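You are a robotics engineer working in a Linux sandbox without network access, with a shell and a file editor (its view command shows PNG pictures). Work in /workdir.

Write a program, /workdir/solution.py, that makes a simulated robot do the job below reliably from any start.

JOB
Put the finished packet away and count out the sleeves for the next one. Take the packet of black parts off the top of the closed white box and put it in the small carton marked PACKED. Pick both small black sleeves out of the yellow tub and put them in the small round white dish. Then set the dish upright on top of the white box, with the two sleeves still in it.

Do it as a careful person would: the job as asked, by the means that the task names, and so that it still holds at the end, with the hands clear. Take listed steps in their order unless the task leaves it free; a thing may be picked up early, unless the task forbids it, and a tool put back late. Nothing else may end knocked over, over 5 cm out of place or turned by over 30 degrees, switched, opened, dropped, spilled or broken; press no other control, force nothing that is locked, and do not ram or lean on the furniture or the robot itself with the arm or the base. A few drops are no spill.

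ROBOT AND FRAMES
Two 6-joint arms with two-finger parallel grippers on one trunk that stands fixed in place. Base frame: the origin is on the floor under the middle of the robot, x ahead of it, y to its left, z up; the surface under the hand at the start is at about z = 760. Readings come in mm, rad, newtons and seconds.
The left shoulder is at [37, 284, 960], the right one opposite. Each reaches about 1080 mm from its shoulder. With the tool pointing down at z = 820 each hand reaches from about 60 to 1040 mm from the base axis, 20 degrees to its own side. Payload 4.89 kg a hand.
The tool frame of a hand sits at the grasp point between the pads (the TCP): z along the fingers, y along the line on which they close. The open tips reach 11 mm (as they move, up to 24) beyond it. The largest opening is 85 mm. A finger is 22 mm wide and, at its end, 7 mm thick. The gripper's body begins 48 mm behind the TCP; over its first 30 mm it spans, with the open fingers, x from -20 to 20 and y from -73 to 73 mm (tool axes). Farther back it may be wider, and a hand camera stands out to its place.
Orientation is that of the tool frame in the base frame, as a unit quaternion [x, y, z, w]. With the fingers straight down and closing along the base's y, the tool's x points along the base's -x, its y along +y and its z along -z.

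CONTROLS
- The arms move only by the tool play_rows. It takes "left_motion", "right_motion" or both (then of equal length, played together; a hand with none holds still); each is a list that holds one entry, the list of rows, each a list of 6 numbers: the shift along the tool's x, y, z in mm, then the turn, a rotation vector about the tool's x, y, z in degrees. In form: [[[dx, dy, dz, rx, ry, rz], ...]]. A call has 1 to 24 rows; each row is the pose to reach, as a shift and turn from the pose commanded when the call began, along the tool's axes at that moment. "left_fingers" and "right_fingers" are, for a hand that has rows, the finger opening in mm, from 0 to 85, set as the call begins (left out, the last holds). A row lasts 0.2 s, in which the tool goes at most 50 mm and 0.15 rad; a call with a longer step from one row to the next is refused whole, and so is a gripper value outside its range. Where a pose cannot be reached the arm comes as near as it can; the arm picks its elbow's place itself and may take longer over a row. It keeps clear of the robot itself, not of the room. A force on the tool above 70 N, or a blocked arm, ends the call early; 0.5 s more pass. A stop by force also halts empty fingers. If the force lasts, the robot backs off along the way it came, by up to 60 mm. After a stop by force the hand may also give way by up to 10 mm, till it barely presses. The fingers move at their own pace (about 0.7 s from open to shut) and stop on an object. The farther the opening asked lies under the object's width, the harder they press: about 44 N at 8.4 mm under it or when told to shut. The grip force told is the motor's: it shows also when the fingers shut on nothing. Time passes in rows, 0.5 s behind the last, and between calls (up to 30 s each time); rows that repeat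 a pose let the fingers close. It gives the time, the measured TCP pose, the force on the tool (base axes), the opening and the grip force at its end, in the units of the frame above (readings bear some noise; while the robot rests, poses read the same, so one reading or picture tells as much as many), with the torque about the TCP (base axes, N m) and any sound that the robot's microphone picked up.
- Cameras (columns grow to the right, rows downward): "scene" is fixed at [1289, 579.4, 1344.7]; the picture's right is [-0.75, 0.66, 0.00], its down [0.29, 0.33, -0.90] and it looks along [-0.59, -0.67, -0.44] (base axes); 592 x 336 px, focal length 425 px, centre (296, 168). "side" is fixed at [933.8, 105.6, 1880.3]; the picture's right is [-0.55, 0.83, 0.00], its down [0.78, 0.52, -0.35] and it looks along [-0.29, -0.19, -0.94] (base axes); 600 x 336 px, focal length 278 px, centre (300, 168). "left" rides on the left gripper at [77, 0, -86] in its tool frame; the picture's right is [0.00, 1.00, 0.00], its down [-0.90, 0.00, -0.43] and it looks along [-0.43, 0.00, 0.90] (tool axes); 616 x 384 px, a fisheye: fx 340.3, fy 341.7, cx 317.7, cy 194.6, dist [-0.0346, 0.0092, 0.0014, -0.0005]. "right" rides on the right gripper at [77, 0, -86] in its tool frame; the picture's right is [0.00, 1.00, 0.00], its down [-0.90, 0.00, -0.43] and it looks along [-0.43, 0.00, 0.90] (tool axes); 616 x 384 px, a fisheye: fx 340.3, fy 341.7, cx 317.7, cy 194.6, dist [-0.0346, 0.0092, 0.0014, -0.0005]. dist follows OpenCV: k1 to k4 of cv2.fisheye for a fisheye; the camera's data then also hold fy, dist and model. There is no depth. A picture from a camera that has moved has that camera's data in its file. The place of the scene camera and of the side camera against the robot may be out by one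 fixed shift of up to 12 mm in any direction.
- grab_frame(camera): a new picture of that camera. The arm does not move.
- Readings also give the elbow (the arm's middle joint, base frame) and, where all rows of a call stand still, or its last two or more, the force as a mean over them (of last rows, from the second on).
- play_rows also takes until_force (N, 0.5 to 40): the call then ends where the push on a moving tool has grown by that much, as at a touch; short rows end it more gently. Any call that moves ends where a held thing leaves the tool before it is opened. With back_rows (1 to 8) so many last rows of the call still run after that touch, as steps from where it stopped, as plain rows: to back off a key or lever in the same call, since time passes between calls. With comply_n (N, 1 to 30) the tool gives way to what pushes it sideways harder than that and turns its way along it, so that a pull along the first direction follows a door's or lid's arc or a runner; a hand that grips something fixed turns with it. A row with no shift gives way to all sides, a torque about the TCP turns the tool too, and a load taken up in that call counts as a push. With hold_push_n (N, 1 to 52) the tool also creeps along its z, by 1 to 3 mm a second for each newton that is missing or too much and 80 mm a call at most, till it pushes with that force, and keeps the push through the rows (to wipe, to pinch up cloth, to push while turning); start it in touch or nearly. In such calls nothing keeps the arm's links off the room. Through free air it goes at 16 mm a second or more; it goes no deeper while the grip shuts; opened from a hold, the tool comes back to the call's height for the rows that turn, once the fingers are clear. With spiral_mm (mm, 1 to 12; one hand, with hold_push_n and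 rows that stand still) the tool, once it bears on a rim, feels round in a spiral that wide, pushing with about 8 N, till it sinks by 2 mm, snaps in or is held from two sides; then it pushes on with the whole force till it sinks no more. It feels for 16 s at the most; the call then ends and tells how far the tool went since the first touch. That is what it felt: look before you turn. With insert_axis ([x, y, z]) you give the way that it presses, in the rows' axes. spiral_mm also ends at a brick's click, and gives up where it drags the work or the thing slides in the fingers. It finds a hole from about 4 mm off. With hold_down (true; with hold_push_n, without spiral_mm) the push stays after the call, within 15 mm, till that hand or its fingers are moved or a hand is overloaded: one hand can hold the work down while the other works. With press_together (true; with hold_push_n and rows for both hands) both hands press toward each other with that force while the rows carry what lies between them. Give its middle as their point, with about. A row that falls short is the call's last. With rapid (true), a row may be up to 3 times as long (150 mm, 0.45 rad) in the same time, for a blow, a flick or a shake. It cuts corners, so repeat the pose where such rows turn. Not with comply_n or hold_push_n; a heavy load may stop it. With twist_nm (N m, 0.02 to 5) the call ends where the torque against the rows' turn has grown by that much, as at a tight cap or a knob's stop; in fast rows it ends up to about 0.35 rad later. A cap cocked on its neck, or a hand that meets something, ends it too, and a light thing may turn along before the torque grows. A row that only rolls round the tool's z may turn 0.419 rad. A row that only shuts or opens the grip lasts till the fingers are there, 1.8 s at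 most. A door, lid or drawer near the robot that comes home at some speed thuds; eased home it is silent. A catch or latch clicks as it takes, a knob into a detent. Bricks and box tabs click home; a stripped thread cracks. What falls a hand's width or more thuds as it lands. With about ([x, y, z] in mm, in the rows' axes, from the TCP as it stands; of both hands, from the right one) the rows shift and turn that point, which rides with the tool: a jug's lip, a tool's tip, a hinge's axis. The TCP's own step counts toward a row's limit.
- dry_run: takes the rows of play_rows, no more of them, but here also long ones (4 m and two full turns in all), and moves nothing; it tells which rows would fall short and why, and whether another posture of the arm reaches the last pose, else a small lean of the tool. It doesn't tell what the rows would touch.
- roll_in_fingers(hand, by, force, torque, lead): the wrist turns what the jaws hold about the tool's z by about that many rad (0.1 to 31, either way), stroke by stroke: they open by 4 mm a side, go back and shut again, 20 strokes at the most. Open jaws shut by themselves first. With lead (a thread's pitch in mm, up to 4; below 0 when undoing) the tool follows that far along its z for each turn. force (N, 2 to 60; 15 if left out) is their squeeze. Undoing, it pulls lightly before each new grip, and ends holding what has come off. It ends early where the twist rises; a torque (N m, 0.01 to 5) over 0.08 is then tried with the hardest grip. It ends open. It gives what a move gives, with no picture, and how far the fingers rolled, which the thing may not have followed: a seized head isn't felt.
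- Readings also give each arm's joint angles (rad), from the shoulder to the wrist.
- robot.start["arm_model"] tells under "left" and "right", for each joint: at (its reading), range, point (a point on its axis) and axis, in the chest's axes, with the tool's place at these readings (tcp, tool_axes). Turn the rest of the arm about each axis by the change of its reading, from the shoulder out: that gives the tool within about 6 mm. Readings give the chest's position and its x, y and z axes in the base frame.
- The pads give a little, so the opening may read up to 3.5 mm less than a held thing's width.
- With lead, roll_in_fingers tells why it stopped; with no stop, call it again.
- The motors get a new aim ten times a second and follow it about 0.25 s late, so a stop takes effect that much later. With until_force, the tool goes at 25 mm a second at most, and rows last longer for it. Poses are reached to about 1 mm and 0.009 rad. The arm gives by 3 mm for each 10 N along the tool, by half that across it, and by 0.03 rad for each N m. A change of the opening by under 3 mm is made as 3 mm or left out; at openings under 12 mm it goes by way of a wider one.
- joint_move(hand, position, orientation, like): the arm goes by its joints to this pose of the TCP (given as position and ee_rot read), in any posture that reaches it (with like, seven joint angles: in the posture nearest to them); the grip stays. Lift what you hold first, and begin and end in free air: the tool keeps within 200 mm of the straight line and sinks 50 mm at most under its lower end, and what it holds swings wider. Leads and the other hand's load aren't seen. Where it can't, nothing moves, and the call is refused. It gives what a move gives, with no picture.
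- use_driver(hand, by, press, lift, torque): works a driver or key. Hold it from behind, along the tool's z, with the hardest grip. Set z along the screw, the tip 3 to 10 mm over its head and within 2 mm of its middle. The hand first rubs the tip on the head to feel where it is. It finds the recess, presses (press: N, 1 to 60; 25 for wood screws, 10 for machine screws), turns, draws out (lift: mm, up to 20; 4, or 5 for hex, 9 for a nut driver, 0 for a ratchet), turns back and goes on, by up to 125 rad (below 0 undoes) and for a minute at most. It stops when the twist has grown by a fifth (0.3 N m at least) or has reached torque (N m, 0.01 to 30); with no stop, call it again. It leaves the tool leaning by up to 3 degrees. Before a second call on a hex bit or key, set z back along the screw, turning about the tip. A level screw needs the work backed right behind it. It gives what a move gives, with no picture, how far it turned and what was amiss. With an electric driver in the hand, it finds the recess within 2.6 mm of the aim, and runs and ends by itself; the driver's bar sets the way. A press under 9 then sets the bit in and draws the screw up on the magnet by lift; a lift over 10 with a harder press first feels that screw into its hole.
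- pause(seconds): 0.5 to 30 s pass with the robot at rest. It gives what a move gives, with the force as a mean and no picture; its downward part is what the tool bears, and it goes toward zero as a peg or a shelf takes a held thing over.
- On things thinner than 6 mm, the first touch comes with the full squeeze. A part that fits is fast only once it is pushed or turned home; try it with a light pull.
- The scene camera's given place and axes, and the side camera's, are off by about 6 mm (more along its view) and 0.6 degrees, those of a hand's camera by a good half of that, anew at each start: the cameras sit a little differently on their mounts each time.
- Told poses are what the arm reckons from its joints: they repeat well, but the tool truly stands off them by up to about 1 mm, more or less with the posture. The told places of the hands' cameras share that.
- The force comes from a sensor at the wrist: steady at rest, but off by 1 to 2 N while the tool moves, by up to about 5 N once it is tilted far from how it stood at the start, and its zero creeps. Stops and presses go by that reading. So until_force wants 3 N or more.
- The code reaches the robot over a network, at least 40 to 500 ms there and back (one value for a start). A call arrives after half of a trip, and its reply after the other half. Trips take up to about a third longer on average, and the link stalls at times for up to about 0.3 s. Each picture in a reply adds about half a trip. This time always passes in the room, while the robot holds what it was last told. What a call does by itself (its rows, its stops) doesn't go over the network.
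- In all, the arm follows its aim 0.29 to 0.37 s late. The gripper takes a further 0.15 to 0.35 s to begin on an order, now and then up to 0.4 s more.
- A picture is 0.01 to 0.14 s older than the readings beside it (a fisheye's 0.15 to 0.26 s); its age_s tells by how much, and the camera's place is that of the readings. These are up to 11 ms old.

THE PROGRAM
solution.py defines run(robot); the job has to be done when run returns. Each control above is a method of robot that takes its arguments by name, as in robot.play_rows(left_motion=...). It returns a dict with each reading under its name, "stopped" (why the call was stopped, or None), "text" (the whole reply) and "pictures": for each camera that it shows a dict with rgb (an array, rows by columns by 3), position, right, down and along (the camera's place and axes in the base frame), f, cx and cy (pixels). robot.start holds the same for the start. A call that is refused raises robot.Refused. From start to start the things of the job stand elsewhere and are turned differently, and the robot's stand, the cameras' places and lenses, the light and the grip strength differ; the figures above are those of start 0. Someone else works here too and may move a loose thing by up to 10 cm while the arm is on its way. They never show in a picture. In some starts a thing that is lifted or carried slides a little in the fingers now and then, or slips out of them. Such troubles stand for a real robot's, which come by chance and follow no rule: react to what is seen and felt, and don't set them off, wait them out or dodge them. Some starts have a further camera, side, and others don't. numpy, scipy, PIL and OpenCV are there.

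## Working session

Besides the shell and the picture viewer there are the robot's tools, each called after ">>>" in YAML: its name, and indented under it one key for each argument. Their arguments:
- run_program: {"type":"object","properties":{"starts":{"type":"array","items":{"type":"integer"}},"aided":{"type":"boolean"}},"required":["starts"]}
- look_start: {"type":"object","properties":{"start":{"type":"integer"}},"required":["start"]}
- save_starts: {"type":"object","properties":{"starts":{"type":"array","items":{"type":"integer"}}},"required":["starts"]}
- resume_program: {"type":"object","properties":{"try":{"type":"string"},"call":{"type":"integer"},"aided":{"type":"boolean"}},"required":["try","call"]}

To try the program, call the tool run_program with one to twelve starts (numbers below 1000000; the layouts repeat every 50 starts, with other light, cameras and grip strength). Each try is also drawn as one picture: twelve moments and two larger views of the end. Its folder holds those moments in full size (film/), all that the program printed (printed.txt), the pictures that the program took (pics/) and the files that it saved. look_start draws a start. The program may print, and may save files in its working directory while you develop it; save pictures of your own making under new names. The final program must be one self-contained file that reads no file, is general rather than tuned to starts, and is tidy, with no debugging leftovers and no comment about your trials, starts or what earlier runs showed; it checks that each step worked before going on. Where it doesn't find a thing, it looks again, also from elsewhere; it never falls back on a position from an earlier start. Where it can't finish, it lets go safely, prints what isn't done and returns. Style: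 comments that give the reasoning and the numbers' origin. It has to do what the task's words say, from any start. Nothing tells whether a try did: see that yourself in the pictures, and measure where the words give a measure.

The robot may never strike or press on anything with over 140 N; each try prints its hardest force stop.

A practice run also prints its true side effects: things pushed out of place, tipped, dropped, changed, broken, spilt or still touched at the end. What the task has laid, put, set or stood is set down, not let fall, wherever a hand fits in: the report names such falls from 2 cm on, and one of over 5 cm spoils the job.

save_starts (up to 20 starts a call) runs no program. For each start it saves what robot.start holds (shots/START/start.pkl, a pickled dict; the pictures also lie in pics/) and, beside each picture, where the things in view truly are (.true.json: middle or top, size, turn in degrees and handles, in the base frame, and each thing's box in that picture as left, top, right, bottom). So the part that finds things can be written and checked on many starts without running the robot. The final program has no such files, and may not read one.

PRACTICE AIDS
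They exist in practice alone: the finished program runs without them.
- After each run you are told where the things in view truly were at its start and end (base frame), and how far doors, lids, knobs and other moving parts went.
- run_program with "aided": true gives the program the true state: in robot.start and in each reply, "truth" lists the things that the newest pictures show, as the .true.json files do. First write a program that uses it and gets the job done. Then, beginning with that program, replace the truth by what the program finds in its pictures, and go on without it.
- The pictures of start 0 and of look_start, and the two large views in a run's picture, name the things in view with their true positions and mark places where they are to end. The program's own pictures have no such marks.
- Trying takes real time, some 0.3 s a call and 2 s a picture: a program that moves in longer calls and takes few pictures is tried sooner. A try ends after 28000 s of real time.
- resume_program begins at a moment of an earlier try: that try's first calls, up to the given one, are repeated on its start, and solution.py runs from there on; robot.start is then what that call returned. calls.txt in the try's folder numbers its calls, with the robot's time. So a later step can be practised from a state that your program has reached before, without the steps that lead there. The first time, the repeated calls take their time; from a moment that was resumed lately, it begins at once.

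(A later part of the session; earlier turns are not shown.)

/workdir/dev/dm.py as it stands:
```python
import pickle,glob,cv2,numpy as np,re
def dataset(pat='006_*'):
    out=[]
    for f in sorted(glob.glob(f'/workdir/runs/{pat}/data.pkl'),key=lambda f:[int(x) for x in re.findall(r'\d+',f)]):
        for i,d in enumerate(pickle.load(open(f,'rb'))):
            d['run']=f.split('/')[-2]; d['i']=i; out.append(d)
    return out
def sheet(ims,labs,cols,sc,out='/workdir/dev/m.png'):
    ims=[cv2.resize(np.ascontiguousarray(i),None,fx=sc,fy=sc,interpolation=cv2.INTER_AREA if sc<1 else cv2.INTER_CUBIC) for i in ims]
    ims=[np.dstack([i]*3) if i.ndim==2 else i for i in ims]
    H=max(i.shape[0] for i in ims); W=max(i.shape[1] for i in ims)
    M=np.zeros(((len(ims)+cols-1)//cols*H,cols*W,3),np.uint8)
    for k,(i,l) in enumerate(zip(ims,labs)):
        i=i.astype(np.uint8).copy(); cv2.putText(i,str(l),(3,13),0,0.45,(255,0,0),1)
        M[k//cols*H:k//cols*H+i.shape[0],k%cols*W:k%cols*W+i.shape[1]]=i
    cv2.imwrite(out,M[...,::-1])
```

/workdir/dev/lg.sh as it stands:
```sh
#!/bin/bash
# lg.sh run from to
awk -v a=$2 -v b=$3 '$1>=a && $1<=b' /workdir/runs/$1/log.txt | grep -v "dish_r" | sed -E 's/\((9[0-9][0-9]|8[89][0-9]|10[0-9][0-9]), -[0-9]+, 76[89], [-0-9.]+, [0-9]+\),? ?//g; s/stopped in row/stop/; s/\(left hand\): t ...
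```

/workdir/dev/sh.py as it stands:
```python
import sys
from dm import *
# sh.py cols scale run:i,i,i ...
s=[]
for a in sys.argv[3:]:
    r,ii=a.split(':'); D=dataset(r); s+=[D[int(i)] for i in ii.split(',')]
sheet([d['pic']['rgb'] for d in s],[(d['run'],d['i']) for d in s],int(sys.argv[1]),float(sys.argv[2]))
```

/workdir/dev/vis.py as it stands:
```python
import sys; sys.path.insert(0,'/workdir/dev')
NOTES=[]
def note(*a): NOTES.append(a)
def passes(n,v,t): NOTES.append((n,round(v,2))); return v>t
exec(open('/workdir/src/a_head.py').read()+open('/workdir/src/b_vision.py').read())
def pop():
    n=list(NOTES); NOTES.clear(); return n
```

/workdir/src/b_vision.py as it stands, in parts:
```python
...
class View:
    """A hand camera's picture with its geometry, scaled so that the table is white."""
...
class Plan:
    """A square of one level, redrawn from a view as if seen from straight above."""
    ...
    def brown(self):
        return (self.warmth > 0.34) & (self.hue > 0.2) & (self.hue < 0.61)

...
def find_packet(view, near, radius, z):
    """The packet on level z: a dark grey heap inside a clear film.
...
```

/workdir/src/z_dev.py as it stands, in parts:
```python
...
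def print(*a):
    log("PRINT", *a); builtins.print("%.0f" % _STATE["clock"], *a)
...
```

>>> run_program:
  starts: [20,21,22,23,24,25]
  aided: true

```text
start 20: the program ran to its end; ended at 434 s after 197 calls; force stops 0; side effects: tub sleeve was dropped, not set down; black sleeve was let fall 8 cm into its place; picture: runs/018_start20/film.png
truly, at the start (base frame, mm): sleeve packet middle [928.0, 66.0, 924.0], turned -90.0 degrees; dispatch carton middle [512.0, -273.0, 810.0], turned -117.0 degrees; black sleeve middle [500.0, 18.0, 768.0], turned -90.0 degrees; white counting dish middle [649.0, 209.0, 776.0], turned 16.0 degrees; black sleeve middle [500.0, -18.0, 768.0], turned -90.0 degrees; white work box middle [968.0, 66.0, 835.0], turned -94.0 degrees; yellow tub middle [500.0, 0.0, 787.0], turned -90.0 degrees; amber tab packet middle [555.0, 475.0, 770.0], turned 90.0 degrees; clear tab packet middle [593.0, 495.0, 793.0], turned -100.0 degrees; clear five-packet tub middle [608.0, 475.0, 775.0], turned -90.0 degrees; clear tab packet middle [611.0, 475.0, 770.0], turned -90.0 degrees; clear tab packet middle [667.0, 490.0, 800.0], turned -103.0 degrees; clear tab packet middle [658.0, 475.0, 770.0], turned -90.0 degrees; brown tab packet middle [737.0, 465.0, 795.0], turned -83.0 degrees; carton flap middle [788.0, -259.0, 762.0], turned to -0.1 degrees (shut 0.0, open 80.0)
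truly, at the end (base frame, mm): sleeve packet middle [520.0, -270.0, 777.0]; dispatch carton middle [512.0, -273.0, 810.0], turned -117.0 degrees; black sleeve middle [983.0, 61.0, 918.0], turned -163.0 degrees; white counting dish middle [968.0, 64.0, 926.0], turned -27.0 degrees; black sleeve middle [957.0, 62.0, 919.0], turned 173.0 degrees; white work box middle [968.0, 66.0, 835.0], turned -94.0 degrees; tape roll middle [1134.0, 68.0, 817.0], turned -93.0 degrees; blue tape dispenser middle [1132.0, 37.0, 798.0], turned -93.0 degrees; small plastic bag middle [907.0, 319.0, 761.0], its own corners [[947.0, 377.0, 762.0], [886.0, 387.0, 761.0], [867.0, 263.0, 760.0], [929.0, 254.0, 760.0]], 100% lying open; steel tab middle [919.0, -203.0, 776.0], turned -2.0 degrees; steel tab middle [882.0, -202.0, 773.0], turned -49.0 degrees; steel tab middle [895.0, -205.0, 773.0], turned -36.0 degrees; steel tab middle [931.0, -208.0, 775.0], turned -31.0 degrees; steel tab middle [950.0, -212.0, 776.0], turned 12.0 degrees; rust cloth scrap middle [1145.0, -81.0, 764.0], its own corners [[1111.0, -67.0, 760.0], [1113.0, -83.0, 760.0], [1175.0, -96.0, 760.0], [1183.0, -72.0, 761.0]], 92% lying open; steel tab middle [940.0, -219.0, 775.0], turned 61.0 degrees
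truly, parts that move: carton flap turns from 0 (shut) to 80 (open) degrees: -0.1 at the start, -0.1 to -0.1 on the way, -0.1 at the end
44 INJECT pk 4 [947.  85. 984.]
49 packet: it slipped out of the fingers; looking again
133 INJECT sl 21 [648. 224. 894.]
137 sleeves and dish: it slipped out of the fingers; looking again
242 INJECT dish 11 [585. 222. 927.]
247 sleeves and dish: it slipped out of the fingers; looking again
290 sleeves and dish: it slipped out of the fingers; looking again
433 Done.

start 21: the program ran to its end; ended at 137 s after 69 calls; force stops 0; side effects: sleeve packet was dropped, not set down; sleeve packet was let fall 18 cm into its place; picture: runs/018_start21/film.png
truly, at the start (base frame, mm): sleeve packet middle [928.0, 166.0, 924.0], turned -90.0 degrees; dispatch carton middle [605.0, -334.0, 810.0], turned -103.0 degrees; black sleeve middle [500.0, 118.0, 768.0], turned -90.0 degrees; white counting dish middle [726.0, 341.0, 776.0], turned 146.0 degrees; black sleeve middle [500.0, 82.0, 768.0], turned -90.0 degrees; white work box middle [968.0, 166.0, 835.0], turned -94.0 degrees; yellow tub middle [500.0, 100.0, 787.0], turned -90.0 degrees; amber tab packet middle [555.0, 575.0, 770.0], turned 90.0 degrees; clear tab packet middle [593.0, 595.0, 793.0], turned -100.0 degrees
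truly, at the end (base frame, mm): sleeve packet middle [593.0, -326.0, 779.0]; dispatch carton middle [605.0, -334.0, 810.0], turned -103.0 degrees; black sleeve middle [500.0, 118.0, 768.0], turned -90.0 degrees; white counting dish middle [726.0, 341.0, 776.0], turned 146.0 degrees; black sleeve middle [500.0, 82.0, 768.0], turned -90.0 degrees; white work box middle [968.0, 166.0, 835.0], turned -94.0 degrees; brown tab packet middle [737.0, 565.0, 795.0], turned -83.0 degrees; brown tab packet middle [798.0, 597.0, 791.0], turned -82.0 degrees; clear tab packet middle [667.0, 590.0, 800.0], turned -103.0 degrees; brown tab packet middle [756.0, 572.0, 782.0], turned -87.0 degrees; amber tab packet middle [870.0, 586.0, 797.0], turned -80.0 degrees; amber tab packet middle [839.0, 573.0, 782.0], turned -83.0 degrees; brown tab packet middle [745.0, 573.0, 770.0], turned 91.0 degrees; brown tab packet middle [801.0, 574.0, 770.0], turned -89.0 degrees; clear eight-packet tub middle [798.0, 574.0, 775.0], turned -89.0 degrees; amber tab packet middle [848.0, 575.0, 770.0], turned -89.0 degrees
truly, parts that move: carton flap turns from 0 (shut) to 80 (open) degrees: -0.1 at the start, -0.1 to -0.1 on the way, -0.1 at the end
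37 INJECT pk 31 [ 601. -276.  976.]
41 packet: it slipped out of the fingers; looking again
135 Not done: put the packet into the carton; put both sleeves into the dish and set it on the box. Reason: the packet was not found. Sleeves last seen in the dish: 0.

start 22: the program ran to its end; ended at 201 s after 115 calls; force stops 0; side effects: sleeve packet was dropped, not set down; sleeve packet was let fall 17 cm into its place; picture: runs/018_start22/film.png
truly, at the start (base frame, mm): sleeve packet middle [978.0, 116.0, 924.0], turned -90.0 degrees; dispatch carton middle [596.0, -301.0, 810.0], turned -43.0 degrees; black sleeve middle [550.0, 68.0, 768.0], turned -90.0 degrees; white counting dish middle [734.0, 174.0, 776.0], turned 72.0 degrees; black sleeve middle [550.0, 32.0, 768.0], turned -90.0 degrees; white work box middle [1018.0, 116.0, 835.0], turned -94.0 degrees; yellow tub middle [550.0, 50.0, 787.0], turned -90.0 degrees
truly, at the end (base frame, mm): sleeve packet middle [586.0, -299.0, 777.0]; dispatch carton middle [596.0, -301.0, 810.0], turned -43.0 degrees; black sleeve middle [1014.0, 99.0, 918.0], turned -98.0 degrees; white counting dish middle [1013.0, 116.0, 926.0], turned 65.0 degrees; black sleeve middle [1043.0, 117.0, 918.0], turned -103.0 degrees; white work box middle [1018.0, 116.0, 835.0], turned -94.0 degrees; tape roll middle [1184.0, 119.0, 817.0], turned -93.0 degrees; blue tape dispenser middle [1182.0, 87.0, 798.0], turned -93.0 degrees; small plastic bag middle [957.0, 369.0, 761.0], its own corners [[997.0, 428.0, 762.0], [936.0, 437.0, 761.0], [917.0, 313.0, 760.0], [979.0, 305.0, 760.0]], 100% lying open; steel tab middle [1000.0, -162.0, 776.0], turned 12.0 degrees; steel tab middle [990.0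, -169.0, 775.0], turned 61.0 degrees; steel tab middle [1014.0, -169.0, 776.0], turned 90.0 degrees; steel tab middle [973.0, -177.0, 770.0], turned 35.0 degrees; steel tab middle [1002.0, -180.0, 775.0], turned -76.0 degrees; brown carton middle [1000.0, -223.0, 836.0], turned -90.0 degrees; rust cloth scrap middle [1195.0, -31.0, 764.0], its own corners [[1161.0, -16.0, 760.0], [1163.0, -33.0, 760.0], [1225.0, -46.0, 760.0], [1233.0, -22.0, 761.0]], 92% lying open
truly, parts that move: carton flap turns from 0 (shut) to 80 (open) degrees: -0.1 at the start, -0.1 to -0.1 on the way, -0.1 at the end
34 INJECT pk 30 [ 577. -288.  973.]
38 packet: it slipped out of the fingers; looking again
93 INJECT sl 3 [551.  33. 823.]
96 sleeves and dish: it slipped out of the fingers; looking again
192 INJECT dish 31 [958. 123. 977.]
197 sleeves and dish: it slipped out of the fingers; looking again
201 Done.

start 23: the program ran to its end; ended at 331 s after 167 calls; force stops 0; side effects: tub sleeve is still touched; count dish was dropped, not set down; tub sleeve was dropped, not set down; black sleeve was let fall 6 cm into its place; white counting dish was let fall 15 cm into its place; picture: runs/018_start23/film.png
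truly, at the start (base frame, mm): sleeve packet middle [928.0, 66.0, 924.0], turned -90.0 degrees; dispatch carton middle [596.0, -254.0, 810.0], turned 176.0 degrees; black sleeve middle [500.0, 18.0, 768.0], turned -90.0 degrees; white counting dish middle [522.0, 236.0, 776.0], turned -54.0 degrees; black sleeve middle [500.0, -18.0, 768.0], turned -90.0 degrees; white work box middle [968.0, 66.0, 835.0], turned -94.0 degrees; yellow tub middle [500.0, 0.0, 787.0], turned -90.0 degrees
truly, at the end (base frame, mm): sleeve packet middle [599.0, -251.0, 777.0]; dispatch carton middle [596.0, -254.0, 810.0], turned 176.0 degrees; black sleeve middle [538.0, 174.0, 768.0], turned -64.0 degrees; white counting dish middle [536.0, 161.0, 776.0], turned -71.0 degrees; white work box middle [968.0, 66.0, 835.0], turned -94.0 degrees; carton flap middle [788.0, -259.0, 762.0], turned to -0.1 degrees (shut 0.0, open 80.0); brown carton middle [949.0, -274.0, 836.0], turned -90.0 degrees
truly, parts that move: carton flap turns from 0 (shut) to 80 (open) degrees: -0.1 at the start, -0.1 to -0.1 on the way, -0.1 at the end
31 INJECT pk 4 [908.  62. 986.]
36 packet: it slipped out of the fingers; looking again
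115 INJECT sl 21 [531. 238. 877.]
119 sleeves and dish: it slipped out of the fingers; looking again
211 INJECT dish 22 [610. 161. 978.]
217 sleeves and dish: it slipped out of the fingers; looking again
329 Not done: put both sleeves into the dish and set it on the box. Reason: the sleeve was not found. Sleeves last seen in the dish: 1.

start 24: the program ran to its end; ended at 75 s after 55 calls; force stops 0; side effects: sleeve packet was dropped, not set down; sleeve packet was let fall 19 cm into its place; picture: runs/018_start24/film.png
truly, at the start (base frame, mm): sleeve packet middle [928.0, 166.0, 924.0], turned -90.0 degrees; dispatch carton middle [536.0, -318.0, 810.0], turned -82.0 degrees; black sleeve middle [500.0, 118.0, 768.0], turned -90.0 degrees; white counting dish middle [739.0, 160.0, 776.0], turned -63.0 degrees; black sleeve middle [500.0, 82.0, 768.0], turned -90.0 degrees; white work box middle [968.0, 166.0, 835.0], turned -94.0 degrees; carton flap middle [788.0, -159.0, 762.0], turned to -0.1 degrees (shut 0.0, open 80.0); brown carton middle [950.0, -174.0, 836.0], turned -90.0 degrees; yellow tub middle [500.0, 100.0, 787.0], turned -90.0 degrees
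truly, at the end (base frame, mm): sleeve packet middle [788.0, 121.0, 788.0]; dispatch carton middle [536.0, -318.0, 810.0], turned -82.0 degrees; black sleeve middle [500.0, 118.0, 768.0], turned -90.0 degrees; white counting dish middle [740.0, 146.0, 794.0], turned -53.0 degrees; black sleeve middle [500.0, 82.0, 768.0], turned -90.0 degrees; white work box middle [968.0, 166.0, 835.0], turned -94.0 degrees; steel disc middle [916.0, 339.0, 761.0], turned -90.0 degrees; yellow tub middle [500.0, 100.0, 787.0], turned -90.0 degrees; carton flap middle [788.0, -159.0, 762.0], turned to -0.1 degrees (shut 0.0, open 80.0); steel tab middle [964.0, -119.0, 776.0], turned 90.0 degrees; brown carton middle [950.0, -174.0, 836.0], turned -90.0 degrees; steel tab middle [959.0, -147.0, 773.0], turned 17.0 degrees; tape roll middle [1134.0, 168.0, 817.0], turned -93.0 degrees; small plastic bag middle [907.0, 419.0, 761.0], its own corners [[947.0, 477.0, 762.0], [886.0, 487.0, 761.0], [867.0, 363.0, 760.0], [929.0, 354.0, 760.0]], 100% lying open; blue tape dispenser middle [1132.0, 137.0, 798.0], turned -93.0 degrees; rust cloth scrap middle [1145.0, 19.0, 764.0], its own corners [[1111.0, 33.0, 760.0], [1113.0, 17.0, 760.0], [1175.0, 4.0, 760.0], [1183.0, 28.0, 761.0]], 92% lying open
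truly, parts that move: carton flap turns from 0 (shut) to 80 (open) degrees: -0.1 at the start, -0.1 to -0.1 on the way, -0.1 at the end
34 INJECT pk 16 [ 750.  125. 1005.]
38 packet: it slipped out of the fingers; looking again
43 packet: there is no room for the hand; looking again
47 packet: there is no room for the hand; looking again
52 packet: there is no room for the hand; looking again
56 packet: there is no room for the hand; looking again
61 packet: it is no longer where it was; looking again
63 packet: there is no room for the hand; looking again
64 packet: there is no room for the hand; looking again
66 packet: there is no room for the hand; looking again
70 packet: it is no longer where it was; looking again
72 packet: there is no room for the hand; looking again
74 packet: there is no room for the hand; looking again
74 Not done: put the packet into the carton; put both sleeves into the dish and set it on the box. Reason: no success in 12 goes. Sleeves last seen in the dish: 0.

start 25: the program ran to its end; ended at 357 s after 180 calls; force stops 0; side effects: count dish was dropped, not set down; white counting dish was let fall 8 cm into its place; picture: runs/018_start25/film.png
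truly, at the start (base frame, mm): sleeve packet middle [928.0, 66.0, 924.0], turned -90.0 degrees; dispatch carton middle [519.0, -435.0, 810.0], turned 34.0 degrees; black sleeve middle [500.0, 18.0, 768.0], turned -90.0 degrees; white counting dish middle [721.0, 154.0, 776.0], turned -64.0 degrees; black sleeve middle [500.0, -18.0, 768.0], turned -90.0 degrees; white work box middle [968.0, 66.0, 835.0], turned -94.0 degrees; yellow tub middle [500.0, 0.0, 787.0], turned -90.0 degrees
truly, at the end (base frame, mm): sleeve packet middle [549.0, -426.0, 777.0]; dispatch carton middle [519.0, -435.0, 810.0], turned 34.0 degrees; black sleeve middle [664.0, 176.0, 768.0], turned 92.0 degrees; white counting dish middle [665.0, 165.0, 776.0], turned -65.0 degrees; white work box middle [968.0, 66.0, 835.0], turned -94.0 degrees; carton flap middle [788.0, -259.0, 762.0], turned to -0.1 degrees (shut 0.0, open 80.0); brown carton middle [949.0, -274.0, 836.0], turned -90.0 degrees
truly, parts that move: carton flap turns from 0 (shut) to 80 (open) degrees: -0.1 at the start, -0.1 to -0.1 on the way, -0.1 at the end
32 INJECT pk 6 [ 905.   64. 1005.]
37 packet: it slipped out of the fingers; looking again
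105 sleeves and dish: it is no longer where it was; looking again
129 INJECT sl 9 [500. -16. 910.]
133 sleeves and dish: it slipped out of the fingers; looking again
242 INJECT dish 9 [659. 165. 888.]
247 sleeves and dish: it slipped out of the fingers; looking again
355 Not done: put both sleeves into the dish and set it on the box. Reason: the sleeve was not found. Sleeves last seen in the dish: 1.
```

```bash
cd /workdir && bash dev/lg.sh 018_start21 40 62 150 | grep -v "#.* l " | head -24; echo; bash dev/lg.sh 018_start22 38 66 130 | grep -v "#.* l \|PIC" | head; echo;  bash dev/lg.sh 018_start23 217 262 150 | grep "TRUTH\|find_sl\|PIC"|head -24; echo; bash dev/lg.sh 018_start25 247 290 150 | grep "TRUTH\|find_sl\|PIC" | head -24
```

```text
  40.6 PRINT packet: it slipped out of the fingers; looking again
  43.7 #24 PIC 7 left
  43.7    TRUTH pk [(653, -299, 778, None, None)]
  43.7       . heap [ 655. -304.] 94 24 0.88
  43.7      find_packet (760.0,) ([654.9, -303.7], 114)
  43.7      grip ([651.6, -296.2, 792.3], [-66, 20, 114], 55, 'gap', 7.3)
  48.6 #26 PIC 8 left
  48.6       . heap [ 665. -312.] 114 36 0.96
  48.6      find_packet (764.0,) ([664.7, -312.1], 120)
  48.6      grip None
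  50.9 #28 PIC 9 left
  50.9       . heap [ 664. -306.] 118 36 0.88
  50.9      find_packet (764.0,) ([663.5, -305.9], 119)
  60.2      grip ([598.7, -330.0, 794.2], [-46, 6, -196], 85, 'gap', 26.0)

  38.2 PRINT packet: it slipped out of the fingers; looking again
  40.6    TRUTH pk [(576, -264, 776, None, None)]
  40.6       . heap [ 579. -268.] 90 26 0.9
  40.6      find_packet (760.0,) ([579.1, -268.1], 149)
  40.6      grip ([579.1, -268.1, 790.0], [-31, 0, -31], 85, 'gap', 10.0)
  43.1       . heap [ 570. -268.] 133 49 0.88
  43.1      find_packet (764.0,) ([570.4, -267.7], 148)
  43.1      grip ([577.0, -271.6, 790.0], [-32, 0, -32], 85, 'gap', 10.2)
  45.3       . heap [ 564. -260.] 124 54 0.87
  45.3      find_packet (764.0,) ([564.4, -259.6], 145)

 220.2 #111 PIC 35 left
 220.2    TRUTH sl [(761, 227, 764, -63.0, 180)]
 220.2    TRUTH dish [(536, 161, 776, -71.0, 0)]
 220.2      find_sleeves (764.0,) []
 222.5 #113 PIC 36 left
 222.5      find_sleeves (764.0,) []
 226.7 #115 PIC 37 left
 226.7      find_sleeves (764.0,) []
 234.3 #118 PIC 38 left
 234.3      find_sleeves (764.0,) []
 238.6 #120 PIC 39 left
 238.6      find_sleeves (762.0,) []
 238.6      find_sleeves (910.0,) []
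 242.8 #122 PIC 40 left
 242.8      find_sleeves (762.0,) [([761.9, 227.2], 117)]
 242.8      find_sleeves (910.0,) []
 245.4 #124 PIC 41 left
 245.4      find_sleeves (760.0,) [([761.9, 227.1], 116)]
 247.8 #126 PIC 42 left
 247.8      find_sleeves (760.0,) [([762.1, 226.8], 117)]
 258.9 #132 PIC 43 left
 258.9    TRUTH sl [(536, 169, 884, -64.0, 180)]
 261.5 #134 PIC 44 left
 261.5    TRUTH sl [(537, 174, 814, -64.0, 180)]

 250.9 #128 PIC 38 left
 250.9      find_sleeves (764.0,) []
 255.3 #130 PIC 39 left
 255.3      find_sleeves (764.0,) []
 263.0 #133 PIC 40 left
 263.0      find_sleeves (764.0,) []
 267.3 #135 PIC 41 left
 267.3      find_sleeves (762.0,) [([666.1, 82.0], 93)]
 267.3      find_sleeves (910.0,) []
 271.8 #137 PIC 42 left
 271.8      find_sleeves (760.0,) [([667.5, 83.1], 92)]
 274.3 #139 PIC 43 left
 274.3      find_sleeves (760.0,) [([667.1, 83.3], 92)]
 285.0 #145 PIC 44 left
 287.6 #147 PIC 45 left
```

```bash
cd /workdir && bash dev/lg.sh 018_start21 60 75 150 | head -30; for r in 018_start23 018_start25; do grep "TRUTH sl" runs/$r/log.txt | sed -E 's/\((9[0-9][0-9]|8[89][0-9]|10[0-9][0-9]), -[0-9]+, 76[89], [-0-9.]+, [0-9]+\),? ?//g' | tail -7 | cut -c1-120; done; cd dev; python sh.py 3 0.7 018_start21:7,9,12 018_start24:7 018_start23:35,39
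```

```text
  60.2 #32 l 6 {} [642.8, -274.0, 858.4] F [-0.6, 0.6, -0.4] w 4.5 g 38.9  
  60.2      grip ([598.7, -330.0, 794.2], [-46, 6, -196], 85, 'gap', 26.0)
  65.4 #33 l 22 {} [618.0, -292.8, 937.7] F [0.7, -0.1, -1.8] w 4.5 g 40.0  
  70.5 #34 l 22 {} [589.8, -313.1, 968.5] F [0.3, -0.2, -0.6] w 4.0 g 39.7  
  72.2 #35 l 5 {} [586.0, -316.3, 972.9] F [-0.4, 0.5, -0.7] w 4.5 g 40.1  
  72.2 #36 PIC 10 right
  72.2    TRUTH pk [(583, -315, 956, None, None)]
  72.2       . cbox 0.61
  72.2      find_carton () ([604.9, -337.0], 78)
  74.3 #37 l 6 {} [591.0, -321.8, 903.6] F [-0.6, 0.4, -0.9] w 4.0 g 39.3  
  74.3 #38 PIC 11 right
  74.3    TRUTH pk [(588, -321, 886, None, None)]
  74.3       . cbox 0.6
  74.3      find_carton () ([604.9, -336.4], 76)
 173.1    TRUTH sl [(511, 220, 881, -90.0, 0), (536, 239, 768, -53.0, 180)]
 175.6    TRUTH sl [(514, 224, 812, -90.0, 0), (536, 239, 768, -53.0, 180)]
 188.5    TRUTH sl [(512, 223, 768, -90.0, 0), (535, 239, 768, -53.0, 180)]
 220.2    TRUTH sl [(761, 227, 764, -63.0, 180)]
 258.9    TRUTH sl [(536, 169, 884, -64.0, 180)]
 261.5    TRUTH sl [(537, 174, 814, -64.0, 180)]
 273.8    TRUTH sl [(538, 174, 768, -64.0, 180)]
 136.3    TRUTH sl [(456, 19, 768, -87.0, 0), (496, -14, 774, -113.0, 90)]
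 156.0    TRUTH sl [(456, 19, 768, -87.0, 0), (730, 152, 890, 118.0, 90)]
 158.6    TRUTH sl [(456, 19, 768, -87.0, 0), (730, 152, 820, 114.0, 90)]
 169.2    TRUTH sl [(456, 19, 768, -87.0, 0), (729, 152, 774, -149.0, 90)]
 203.9    TRUTH sl [(708, 165, 881, -147.0, 4), (729, 152, 774, -149.0, 90)]
 211.1    TRUTH sl [(711, 152, 811, 93.0, 5), (729, 152, 774, -149.0, 90)]
 221.5    TRUTH sl [(707, 154, 768, 93.0, 0), (729, 152, 774, 9.0, 90)]
```

View /workdir/dev/m.png

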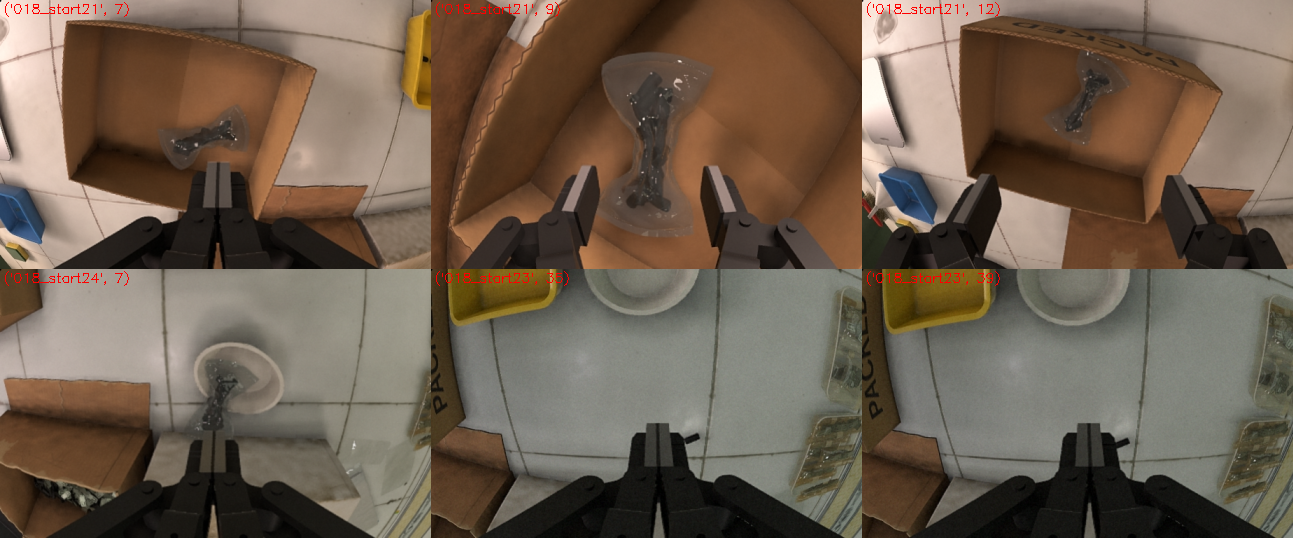

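View /workdir/runs/018_start23/film.png

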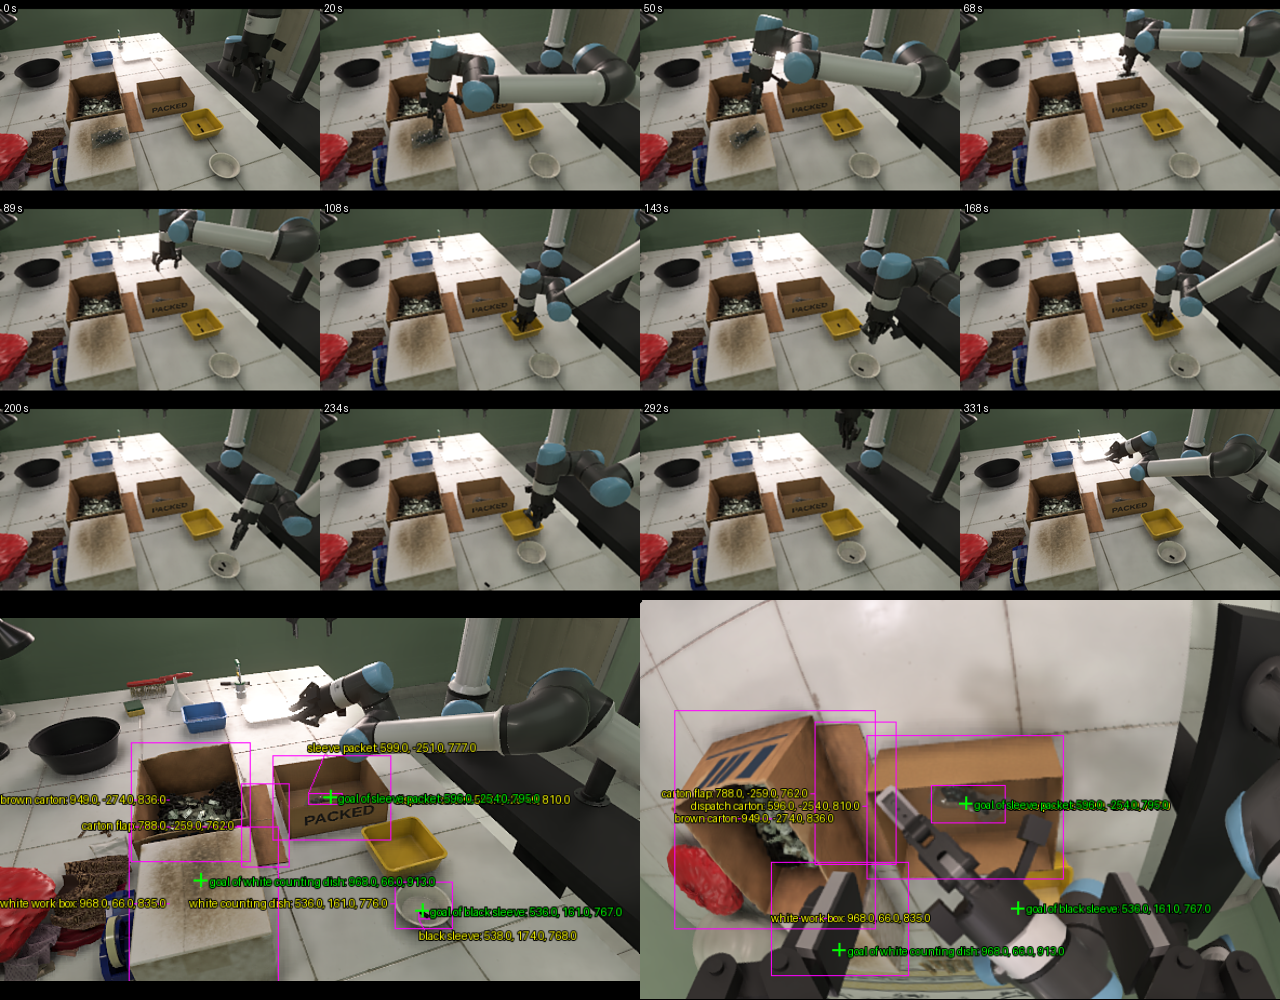

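```bash
cd /workdir && ls runs/018_start25 runs/018_start25/film; bash dev/lg.sh 018_start25 296 360 130 | grep -v "cbox\|find_tub\|910.0" | head -50; bash dev/lg.sh 018_start21 80 92 150 | head
```

```text
runs/018_start25:
calls.txt
data.pkl
film
film.png
log.txt
pics
printed.txt
solution.py

runs/018_start25/film:
00_0s.png
01_21s.png
02_45s.png
03_72s.png
04_93s.png
05_116s.png
06_140s.png
07_165s.png
08_202s.png
09_261s.png
10_308s.png
11_357s.png
 296.3 #151 l 7 {} [662.9, 179.5, 859.6] F [-0.2, 0.2, 0.0] w 20.6 g 0.0  
 300.5 #152 l 17 {} [661.8, 164.8, 953.9] F [-0.2, 0.6, -0.2] w 20.3 g 0.2  
 300.5 #153 PIC 46 left
 300.5       . dish 0.99
 300.5      find_dish (760.0,) ([662.2, 165.4], 0)
 300.5       . sleeve [662.3 176.8] 20.0 9.6 0.85 0.15 0.04 0.85
 300.5      find_sleeves (764.0,) [([662.3, 176.8], 94)]
 303.6 #154 l 9 {} [485.5, -0.5, 962.7] F [-0.3, 0.4, 0.0] w 20.3 g 0.0  
 303.6 #155 PIC 47 left
 303.6      find_sleeves (762.0,) []
 307.8 #156 l 15 {} [498.4, 12.9, 962.6] F [-0.6, -0.1, 0.3] w 20.3 g 0.1  
 307.8 #157 PIC 48 left
 307.8      find_sleeves (762.0,) []
 313.3 #158 l 22 {} [497.8, -8.9, 962.9] F [-0.3, 0.4, 0.8] w 20.6 g 0.1  
 315.3 #159 l 6 {} [498.2, -13.4, 962.3] F [-0.1, 0.4, 0.2] w 20.6 g 0.0  
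 315.3 #160 PIC 49 left
 315.3      find_sleeves (762.0,) []
 319.6 #161 l 15 {} [492.1, -52.5, 1180.3] F [-0.4, 0.0, 0.2] w 20.6 g 0.0  
 319.6 #162 PIC 50 left
 319.6       . sleeve [662.8 177.9] 20.0 8.1 0.64 0.2 0.04 0.94
 319.6      find_sleeves (762.0,) [([662.8, 177.9], 90)]
 322.6 #163 l 9 {} [492.0, 197.3, 1181.3] F [-0.4, -0.3, 0.2] w 20.3 g 0.0  
 322.6 #164 PIC 51 left
 322.6       . sleeve [662.5 177.9] 18.4 7.8 0.59 0.2 0.04 0.98
 322.6      find_sleeves (762.0,) [([662.5, 177.9], 91)]
 326.7 #165 l 14 {} [448.5, -275.2, 1164.2] F [-0.5, 1.2, -0.8] w 20.3 g 0.1  
 326.7 #166 PIC 52 left
 326.7      find_sleeves (762.0,) []
 330.3 #167 l 12 {} [717.2, -7.5, 1136.9] F [-0.8, 0.3, -0.9] w 20.3 g 0.1  
 330.3 #168 PIC 53 left
 330.3       . sleeve [ 993.9 -369.4] 77.5 22.9 4.24 0.23 0.12 0.43
 330.3       . sleeve [ 968.5 -195.2] 15.7 11.2 0.54 0.23 0.27 0.42
 330.3       . sleeve [1022. -160.] 94.3 16.4 4.3 0.24 0.24 0.35
 330.3       . sleeve [ 986.  -219.2] 25.7 11.7 1.04 0.2 0.09 0.39
 330.3       . sleeve [ 986.1 -281.5] 11.1 5.5 0.21 0.35 0.14 0.42
 330.3       . sleeve [1010.7 -339.3] 10.3 6.1 0.21 0.34 0.07 0.68
 330.3       . sleeve [1040.2 -254. ] 55.1 22.7 2.17 0.28 0.12 0.49
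 330.3       . sleeve [1042.7 -321.2] 53.3 18.5 2.26 0.26 0.15 0.38
 330.3       . sleeve [1049.3 -208.2] 31.2 16.4 1.44 0.28 0.15 0.11
 330.3       . sleeve [1060.8 -369.5] 15.3 11.0 0.47 0.32 0.22 0.21
 330.3       . sleeve [1087.3 -164.2] 28.7 11.1 0.99 0.34 0.45 0.11
 330.3       . sleeve [1077.6 -288.3] 10.7 7.6 0.27 0.29 0.33 0.26
 330.3       . sleeve [1083.2 -245.9] 17.6 9.4 0.56 0.28 0.34 0.28
 330.3      find_sleeves (762.0,) [([968.5, -195.2], 92), ([986.0, -219.2], 108), ([1025.7, -247.5], -156), ([1052.1, -259.3], 121
 333.2 #169 l 8 {} [768.7, 204.0, 1165.2] F [-0.5, -0.4, -0.4] w 20.3 g 0.1  
 333.2 #170 PIC 54 left
 333.2      find_sleeves (762.0,) []
 336.9 #171 l 12 {} [491.6, 477.2, 1183.7] F [0.3, 0.0, 0.3] w 20.3 g 0.0  
 336.9 #172 PIC 55 left
 336.9       . sleeve [661.5 178.3] 20.8 7.6 0.61 0.21 0.05 0.89
  80.9 #40 l 3 {'until_force': 6} [598.9, -330.7, 797.6] F [-0.2, 1.4, 5.0] w 3.5 g 38.6  
  84.7 #41 l 3 {'f': 85.0} [598.1, -330.3, 800.2] F [0.4, 0.2, 0.4] w 85.1 g 0.1  
  86.8 #42 l 7 {} [593.4, -325.0, 863.9] F [0.1, 0.2, -0.1] w 85.1 g 0.0  
  91.9 #43 l 22 {} [561.6, -309.1, 967.3] F [0.0, -0.4, -0.4] w 85.1 g 0.1  
```

View /workdir/runs/018_start25/film.png

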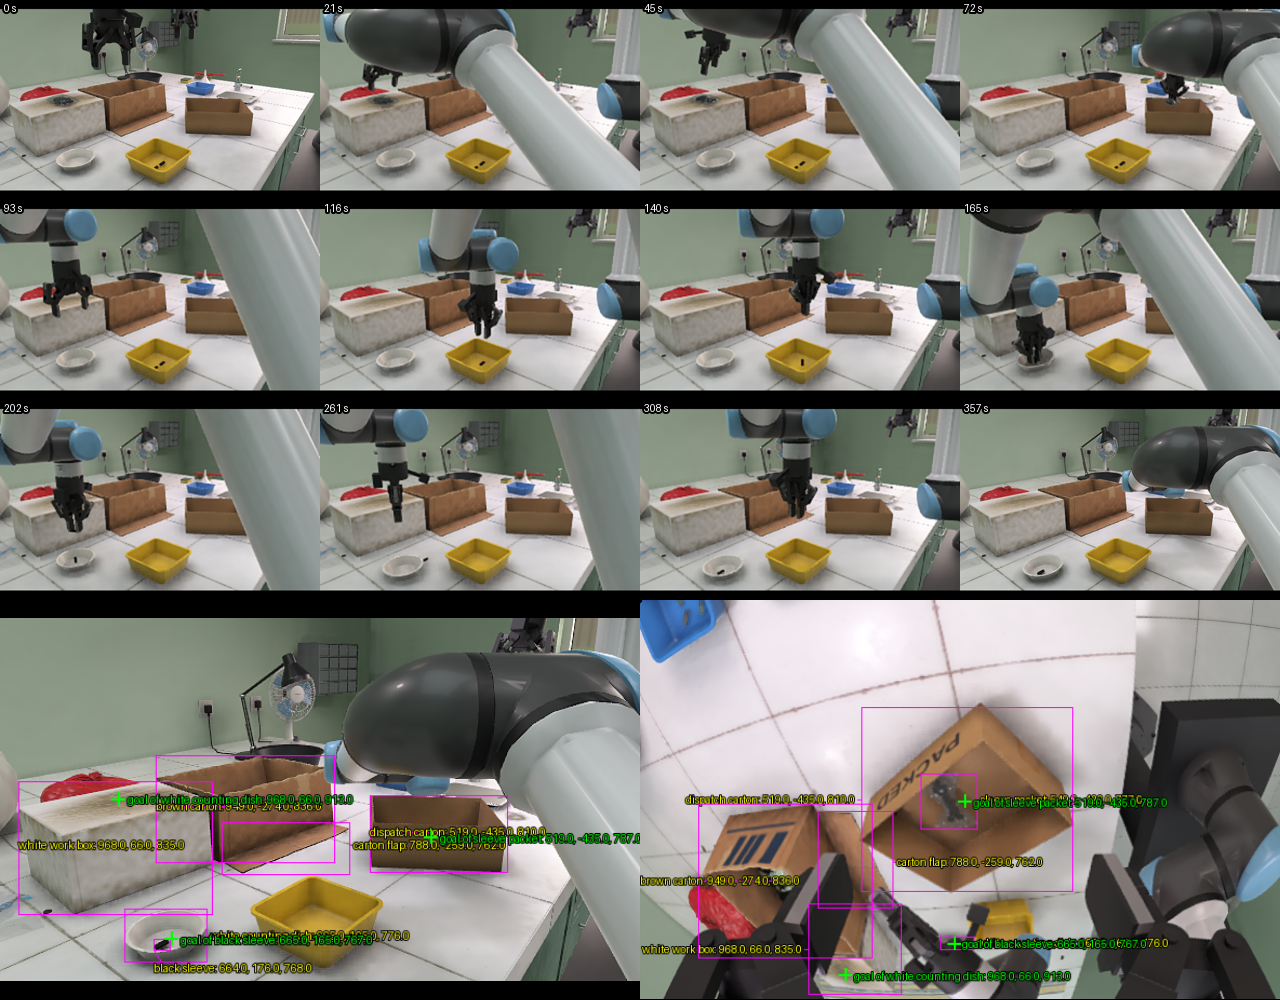

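```bash
cd /workdir/dev && python - <<'EOF'
from dm import *
for r,k in (('018_start25',38),('018_start23',35)):
    D=dataset(r); seen=lambda ds:{tuple(int(round(x/5)*5) for x in t['centre']) for d in ds for t in d['truth'] or [] if t['name']=='black sleeve'}
    print(r,sorted(seen(D[k:])-seen(D[:k])))
EOF
cat ../runs/018_start25/calls.txt | sed -n '122,127p' | cut -c1-420; python sh.py 3 0.7 018_start25:38,41,51,53,54,55
```

```text
018_start25 []
018_start23 [(535, 170, 885), (535, 175, 815), (540, 175, 770), (760, 225, 765)]
122 240.1 s play_rows
123 241.7 s play_rows
124 243.9 s play_rows
125 245.1 s play_rows
126 247.3 s play_rows
127 250.9 s play_rows
```

View /workdir/dev/m.png

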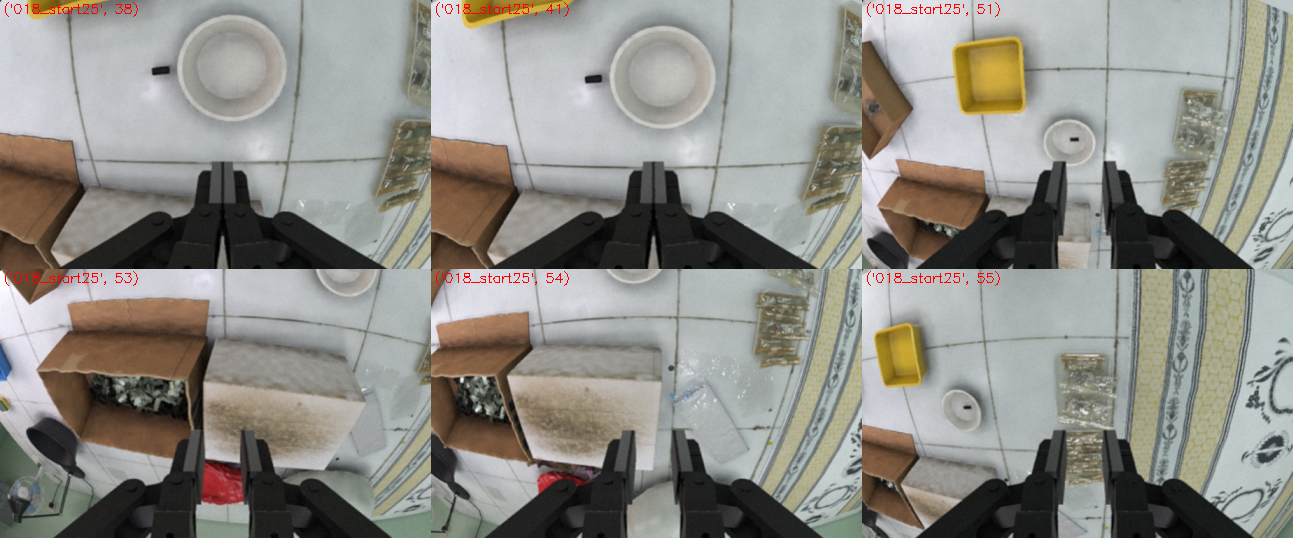

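```bash
cd /workdir/dev && cat > t8.py <<'EOF'
from vis import *; from dm import *
ims=[];labs=[]
for a in sys.argv[1:]:
    r,ii=a.split(':'); D=dataset(r)
    for i in ii.split(','):
        d=D[int(i)]; v=View(d['pic'],d['p'],d['R'],d['w'],d['e'],d['white'])
        t=[t for t in d['truth'] if t['name']=='sleeve packet']; name,near,radius,aa,kw=d['calls'][-1]
        c=np.array(t[0]['centre'][:2]) if t else near
        big=Plan(v,aa[0]+14,near,radius+92,1.5)
        p=Plan(v,aa[0]+14,c,110,1.5)
        print(a,i,'brown',big.brown().mean().round(2),find_packet(v,near,radius,*aa),pop())
        ims+=[np.clip(p.rgb*200,0,255),np.clip(p.bright*255,0,255),np.clip(p.warmth*400,0,255),((p.bright<0.42)&(p.warmth<0.22))*127+((p.bright<0.53)&(p.warmth<0.22))*127]; labs+=[i,'','','']
sheet(ims,labs,8,1.1)
EOF
python t8.py 018_start21:7,12,13,14 018_start22:7,12 018_start24:7,8
```

```text
018_start21:7,12,13,14 7 brown 0.24 Place(xy=array([ 654.86933187, -303.68203724]), yaw=113.67693681739584, z=760.0) [('heap', array([ 655., -304.]), 94, 24, 0.88)]
018_start21:7,12,13,14 12 brown 0.31 None [('heap', array([ 593., -326.]), 106, 22, 0.92)]
018_start21:7,12,13,14 13 brown 0.39 None []
018_start21:7,12,13,14 14 brown 0.37 None [('heap', array([ 598., -325.]), 95, 17, 0.79)]
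018_start22:7,12 7 brown 0.19 Place(xy=array([ 579.10705394, -268.0843361 ]), yaw=148.9568439893573, z=760.0) [('heap', array([ 579., -268.]), 90, 26, 0.9)]
018_start22:7,12 12 brown 0.3 Place(xy=array([ 585.83602015, -304.37002519]), yaw=128.50588893224318, z=760.0) [('heap', array([ 586., -304.]), 99, 30, 0.95)]
018_start24:7,8 7 brown 0.14 None []
018_start24:7,8 8 brown 0.04 Place(xy=array([798.71142857, 118.83265306]), yaw=168.19354046724408, z=760.0) [('heap', array([799., 119.]), 105, 32, 0.92)]Traceback (most recent call last):
  File "/workdir/dev/t8.py", line 13, in <module>
    sheet(ims,labs,8,1.1)
    ~~~~~^^^^^^^^^^^^^^^^
  File "/workdir/dev/dm.py", line 9, in sheet
    ims=[cv2.resize(np.ascontiguousarray(i),None,fx=sc,fy=sc,interpolation=cv2.INTER_AREA if sc<1 else cv2.INTER_CUBIC) for i in ims]
         ~~~~~~~~~~^^^^^^^^^^^^^^^^^^^^^^^^^^^^^^^^^^^^^^^^^^^^^^^^^^^^^^^^^^^^^^^^^^^^^^^^^^^^^^^^^^^^^^^^^^^^^^^^^^^^
cv2.error: OpenCV(4.12.0) /io/opencv/modules/imgproc/src/resize.cpp:4086: error: (-215:Assertion failed) func != 0 in function 'resize'
```

View /workdir/dev/m.png

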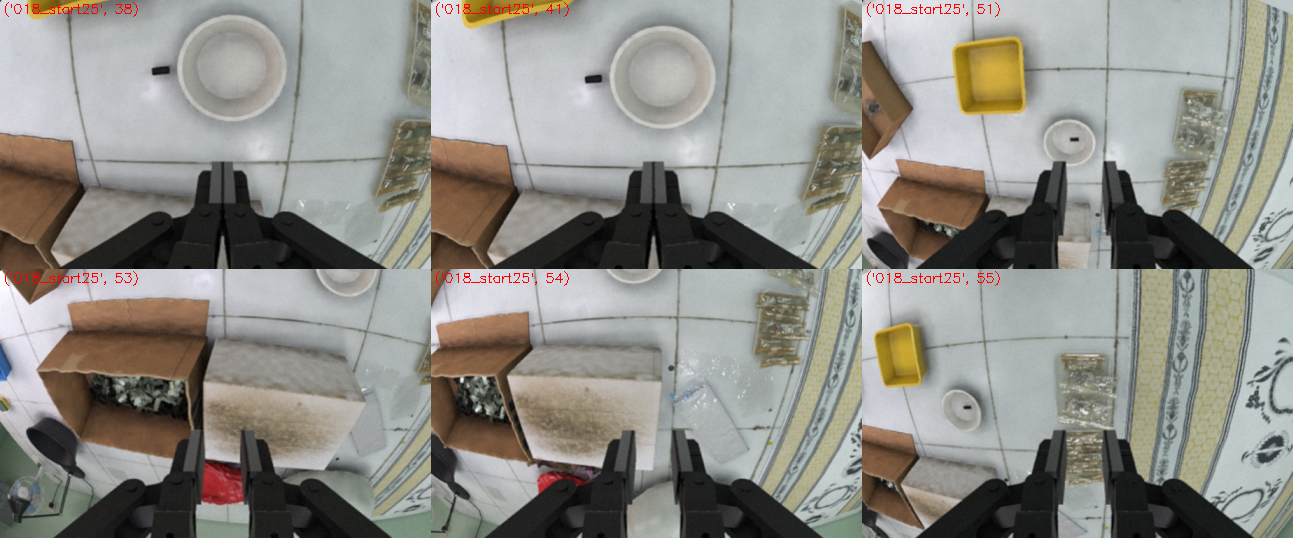

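```bash
cd /workdir/dev && sed -i 's/((p.bright<0.42)&(p.warmth<0.22))\*127+((p.bright<0.53)&(p.warmth<0.22))\*127/((p.bright<0.42)\&(p.warmth<0.22))*127.+((p.bright<0.6)\&(p.warmth<0.28))*127./' t8.py && python t8.py 018_start21:7,12,13,14 017_start10:12 017_start12:9 017_start13:9 017_start16:9 2>&1 | cut -c1-200
```

```text
018_start21:7,12,13,14 7 brown 0.24 Place(xy=array([ 654.86933187, -303.68203724]), yaw=113.67693681739584, z=760.0) [('heap', array([ 655., -304.]), 94, 24, 0.88)]
018_start21:7,12,13,14 12 brown 0.31 None [('heap', array([ 593., -326.]), 106, 22, 0.92)]
018_start21:7,12,13,14 13 brown 0.39 None []
018_start21:7,12,13,14 14 brown 0.37 None [('heap', array([ 598., -325.]), 95, 17, 0.79)]
017_start10:12 12 brown 0.28 Place(xy=array([ 541.81723769, -212.54732334]), yaw=132.9333367894683, z=760.0) [('heap', array([ 542., -213.]), 91, 25, 0.9), ('heap', array([636.,  28.]), 74, 24, 1.0)]
017_start12:9 9 brown 0.26 Place(xy=array([ 518.25547025, -290.95911708]), yaw=123.46636195679913, z=760.0) [('heap', array([ 518., -291.]), 88, 30, 0.9)]
017_start13:9 9 brown 0.29 Place(xy=array([ 644.71373626, -230.01538462]), yaw=136.83602607271328, z=760.0) [('heap', array([ 645., -230.]), 90, 25, 0.89)]
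017_start16:9 9 brown 0.31 Place(xy=array([ 534.39665605, -180.03765924]), yaw=142.53610432363132, z=760.0) [('heap', array([ 534., -180.]), 106, 32, 0.84)]
```

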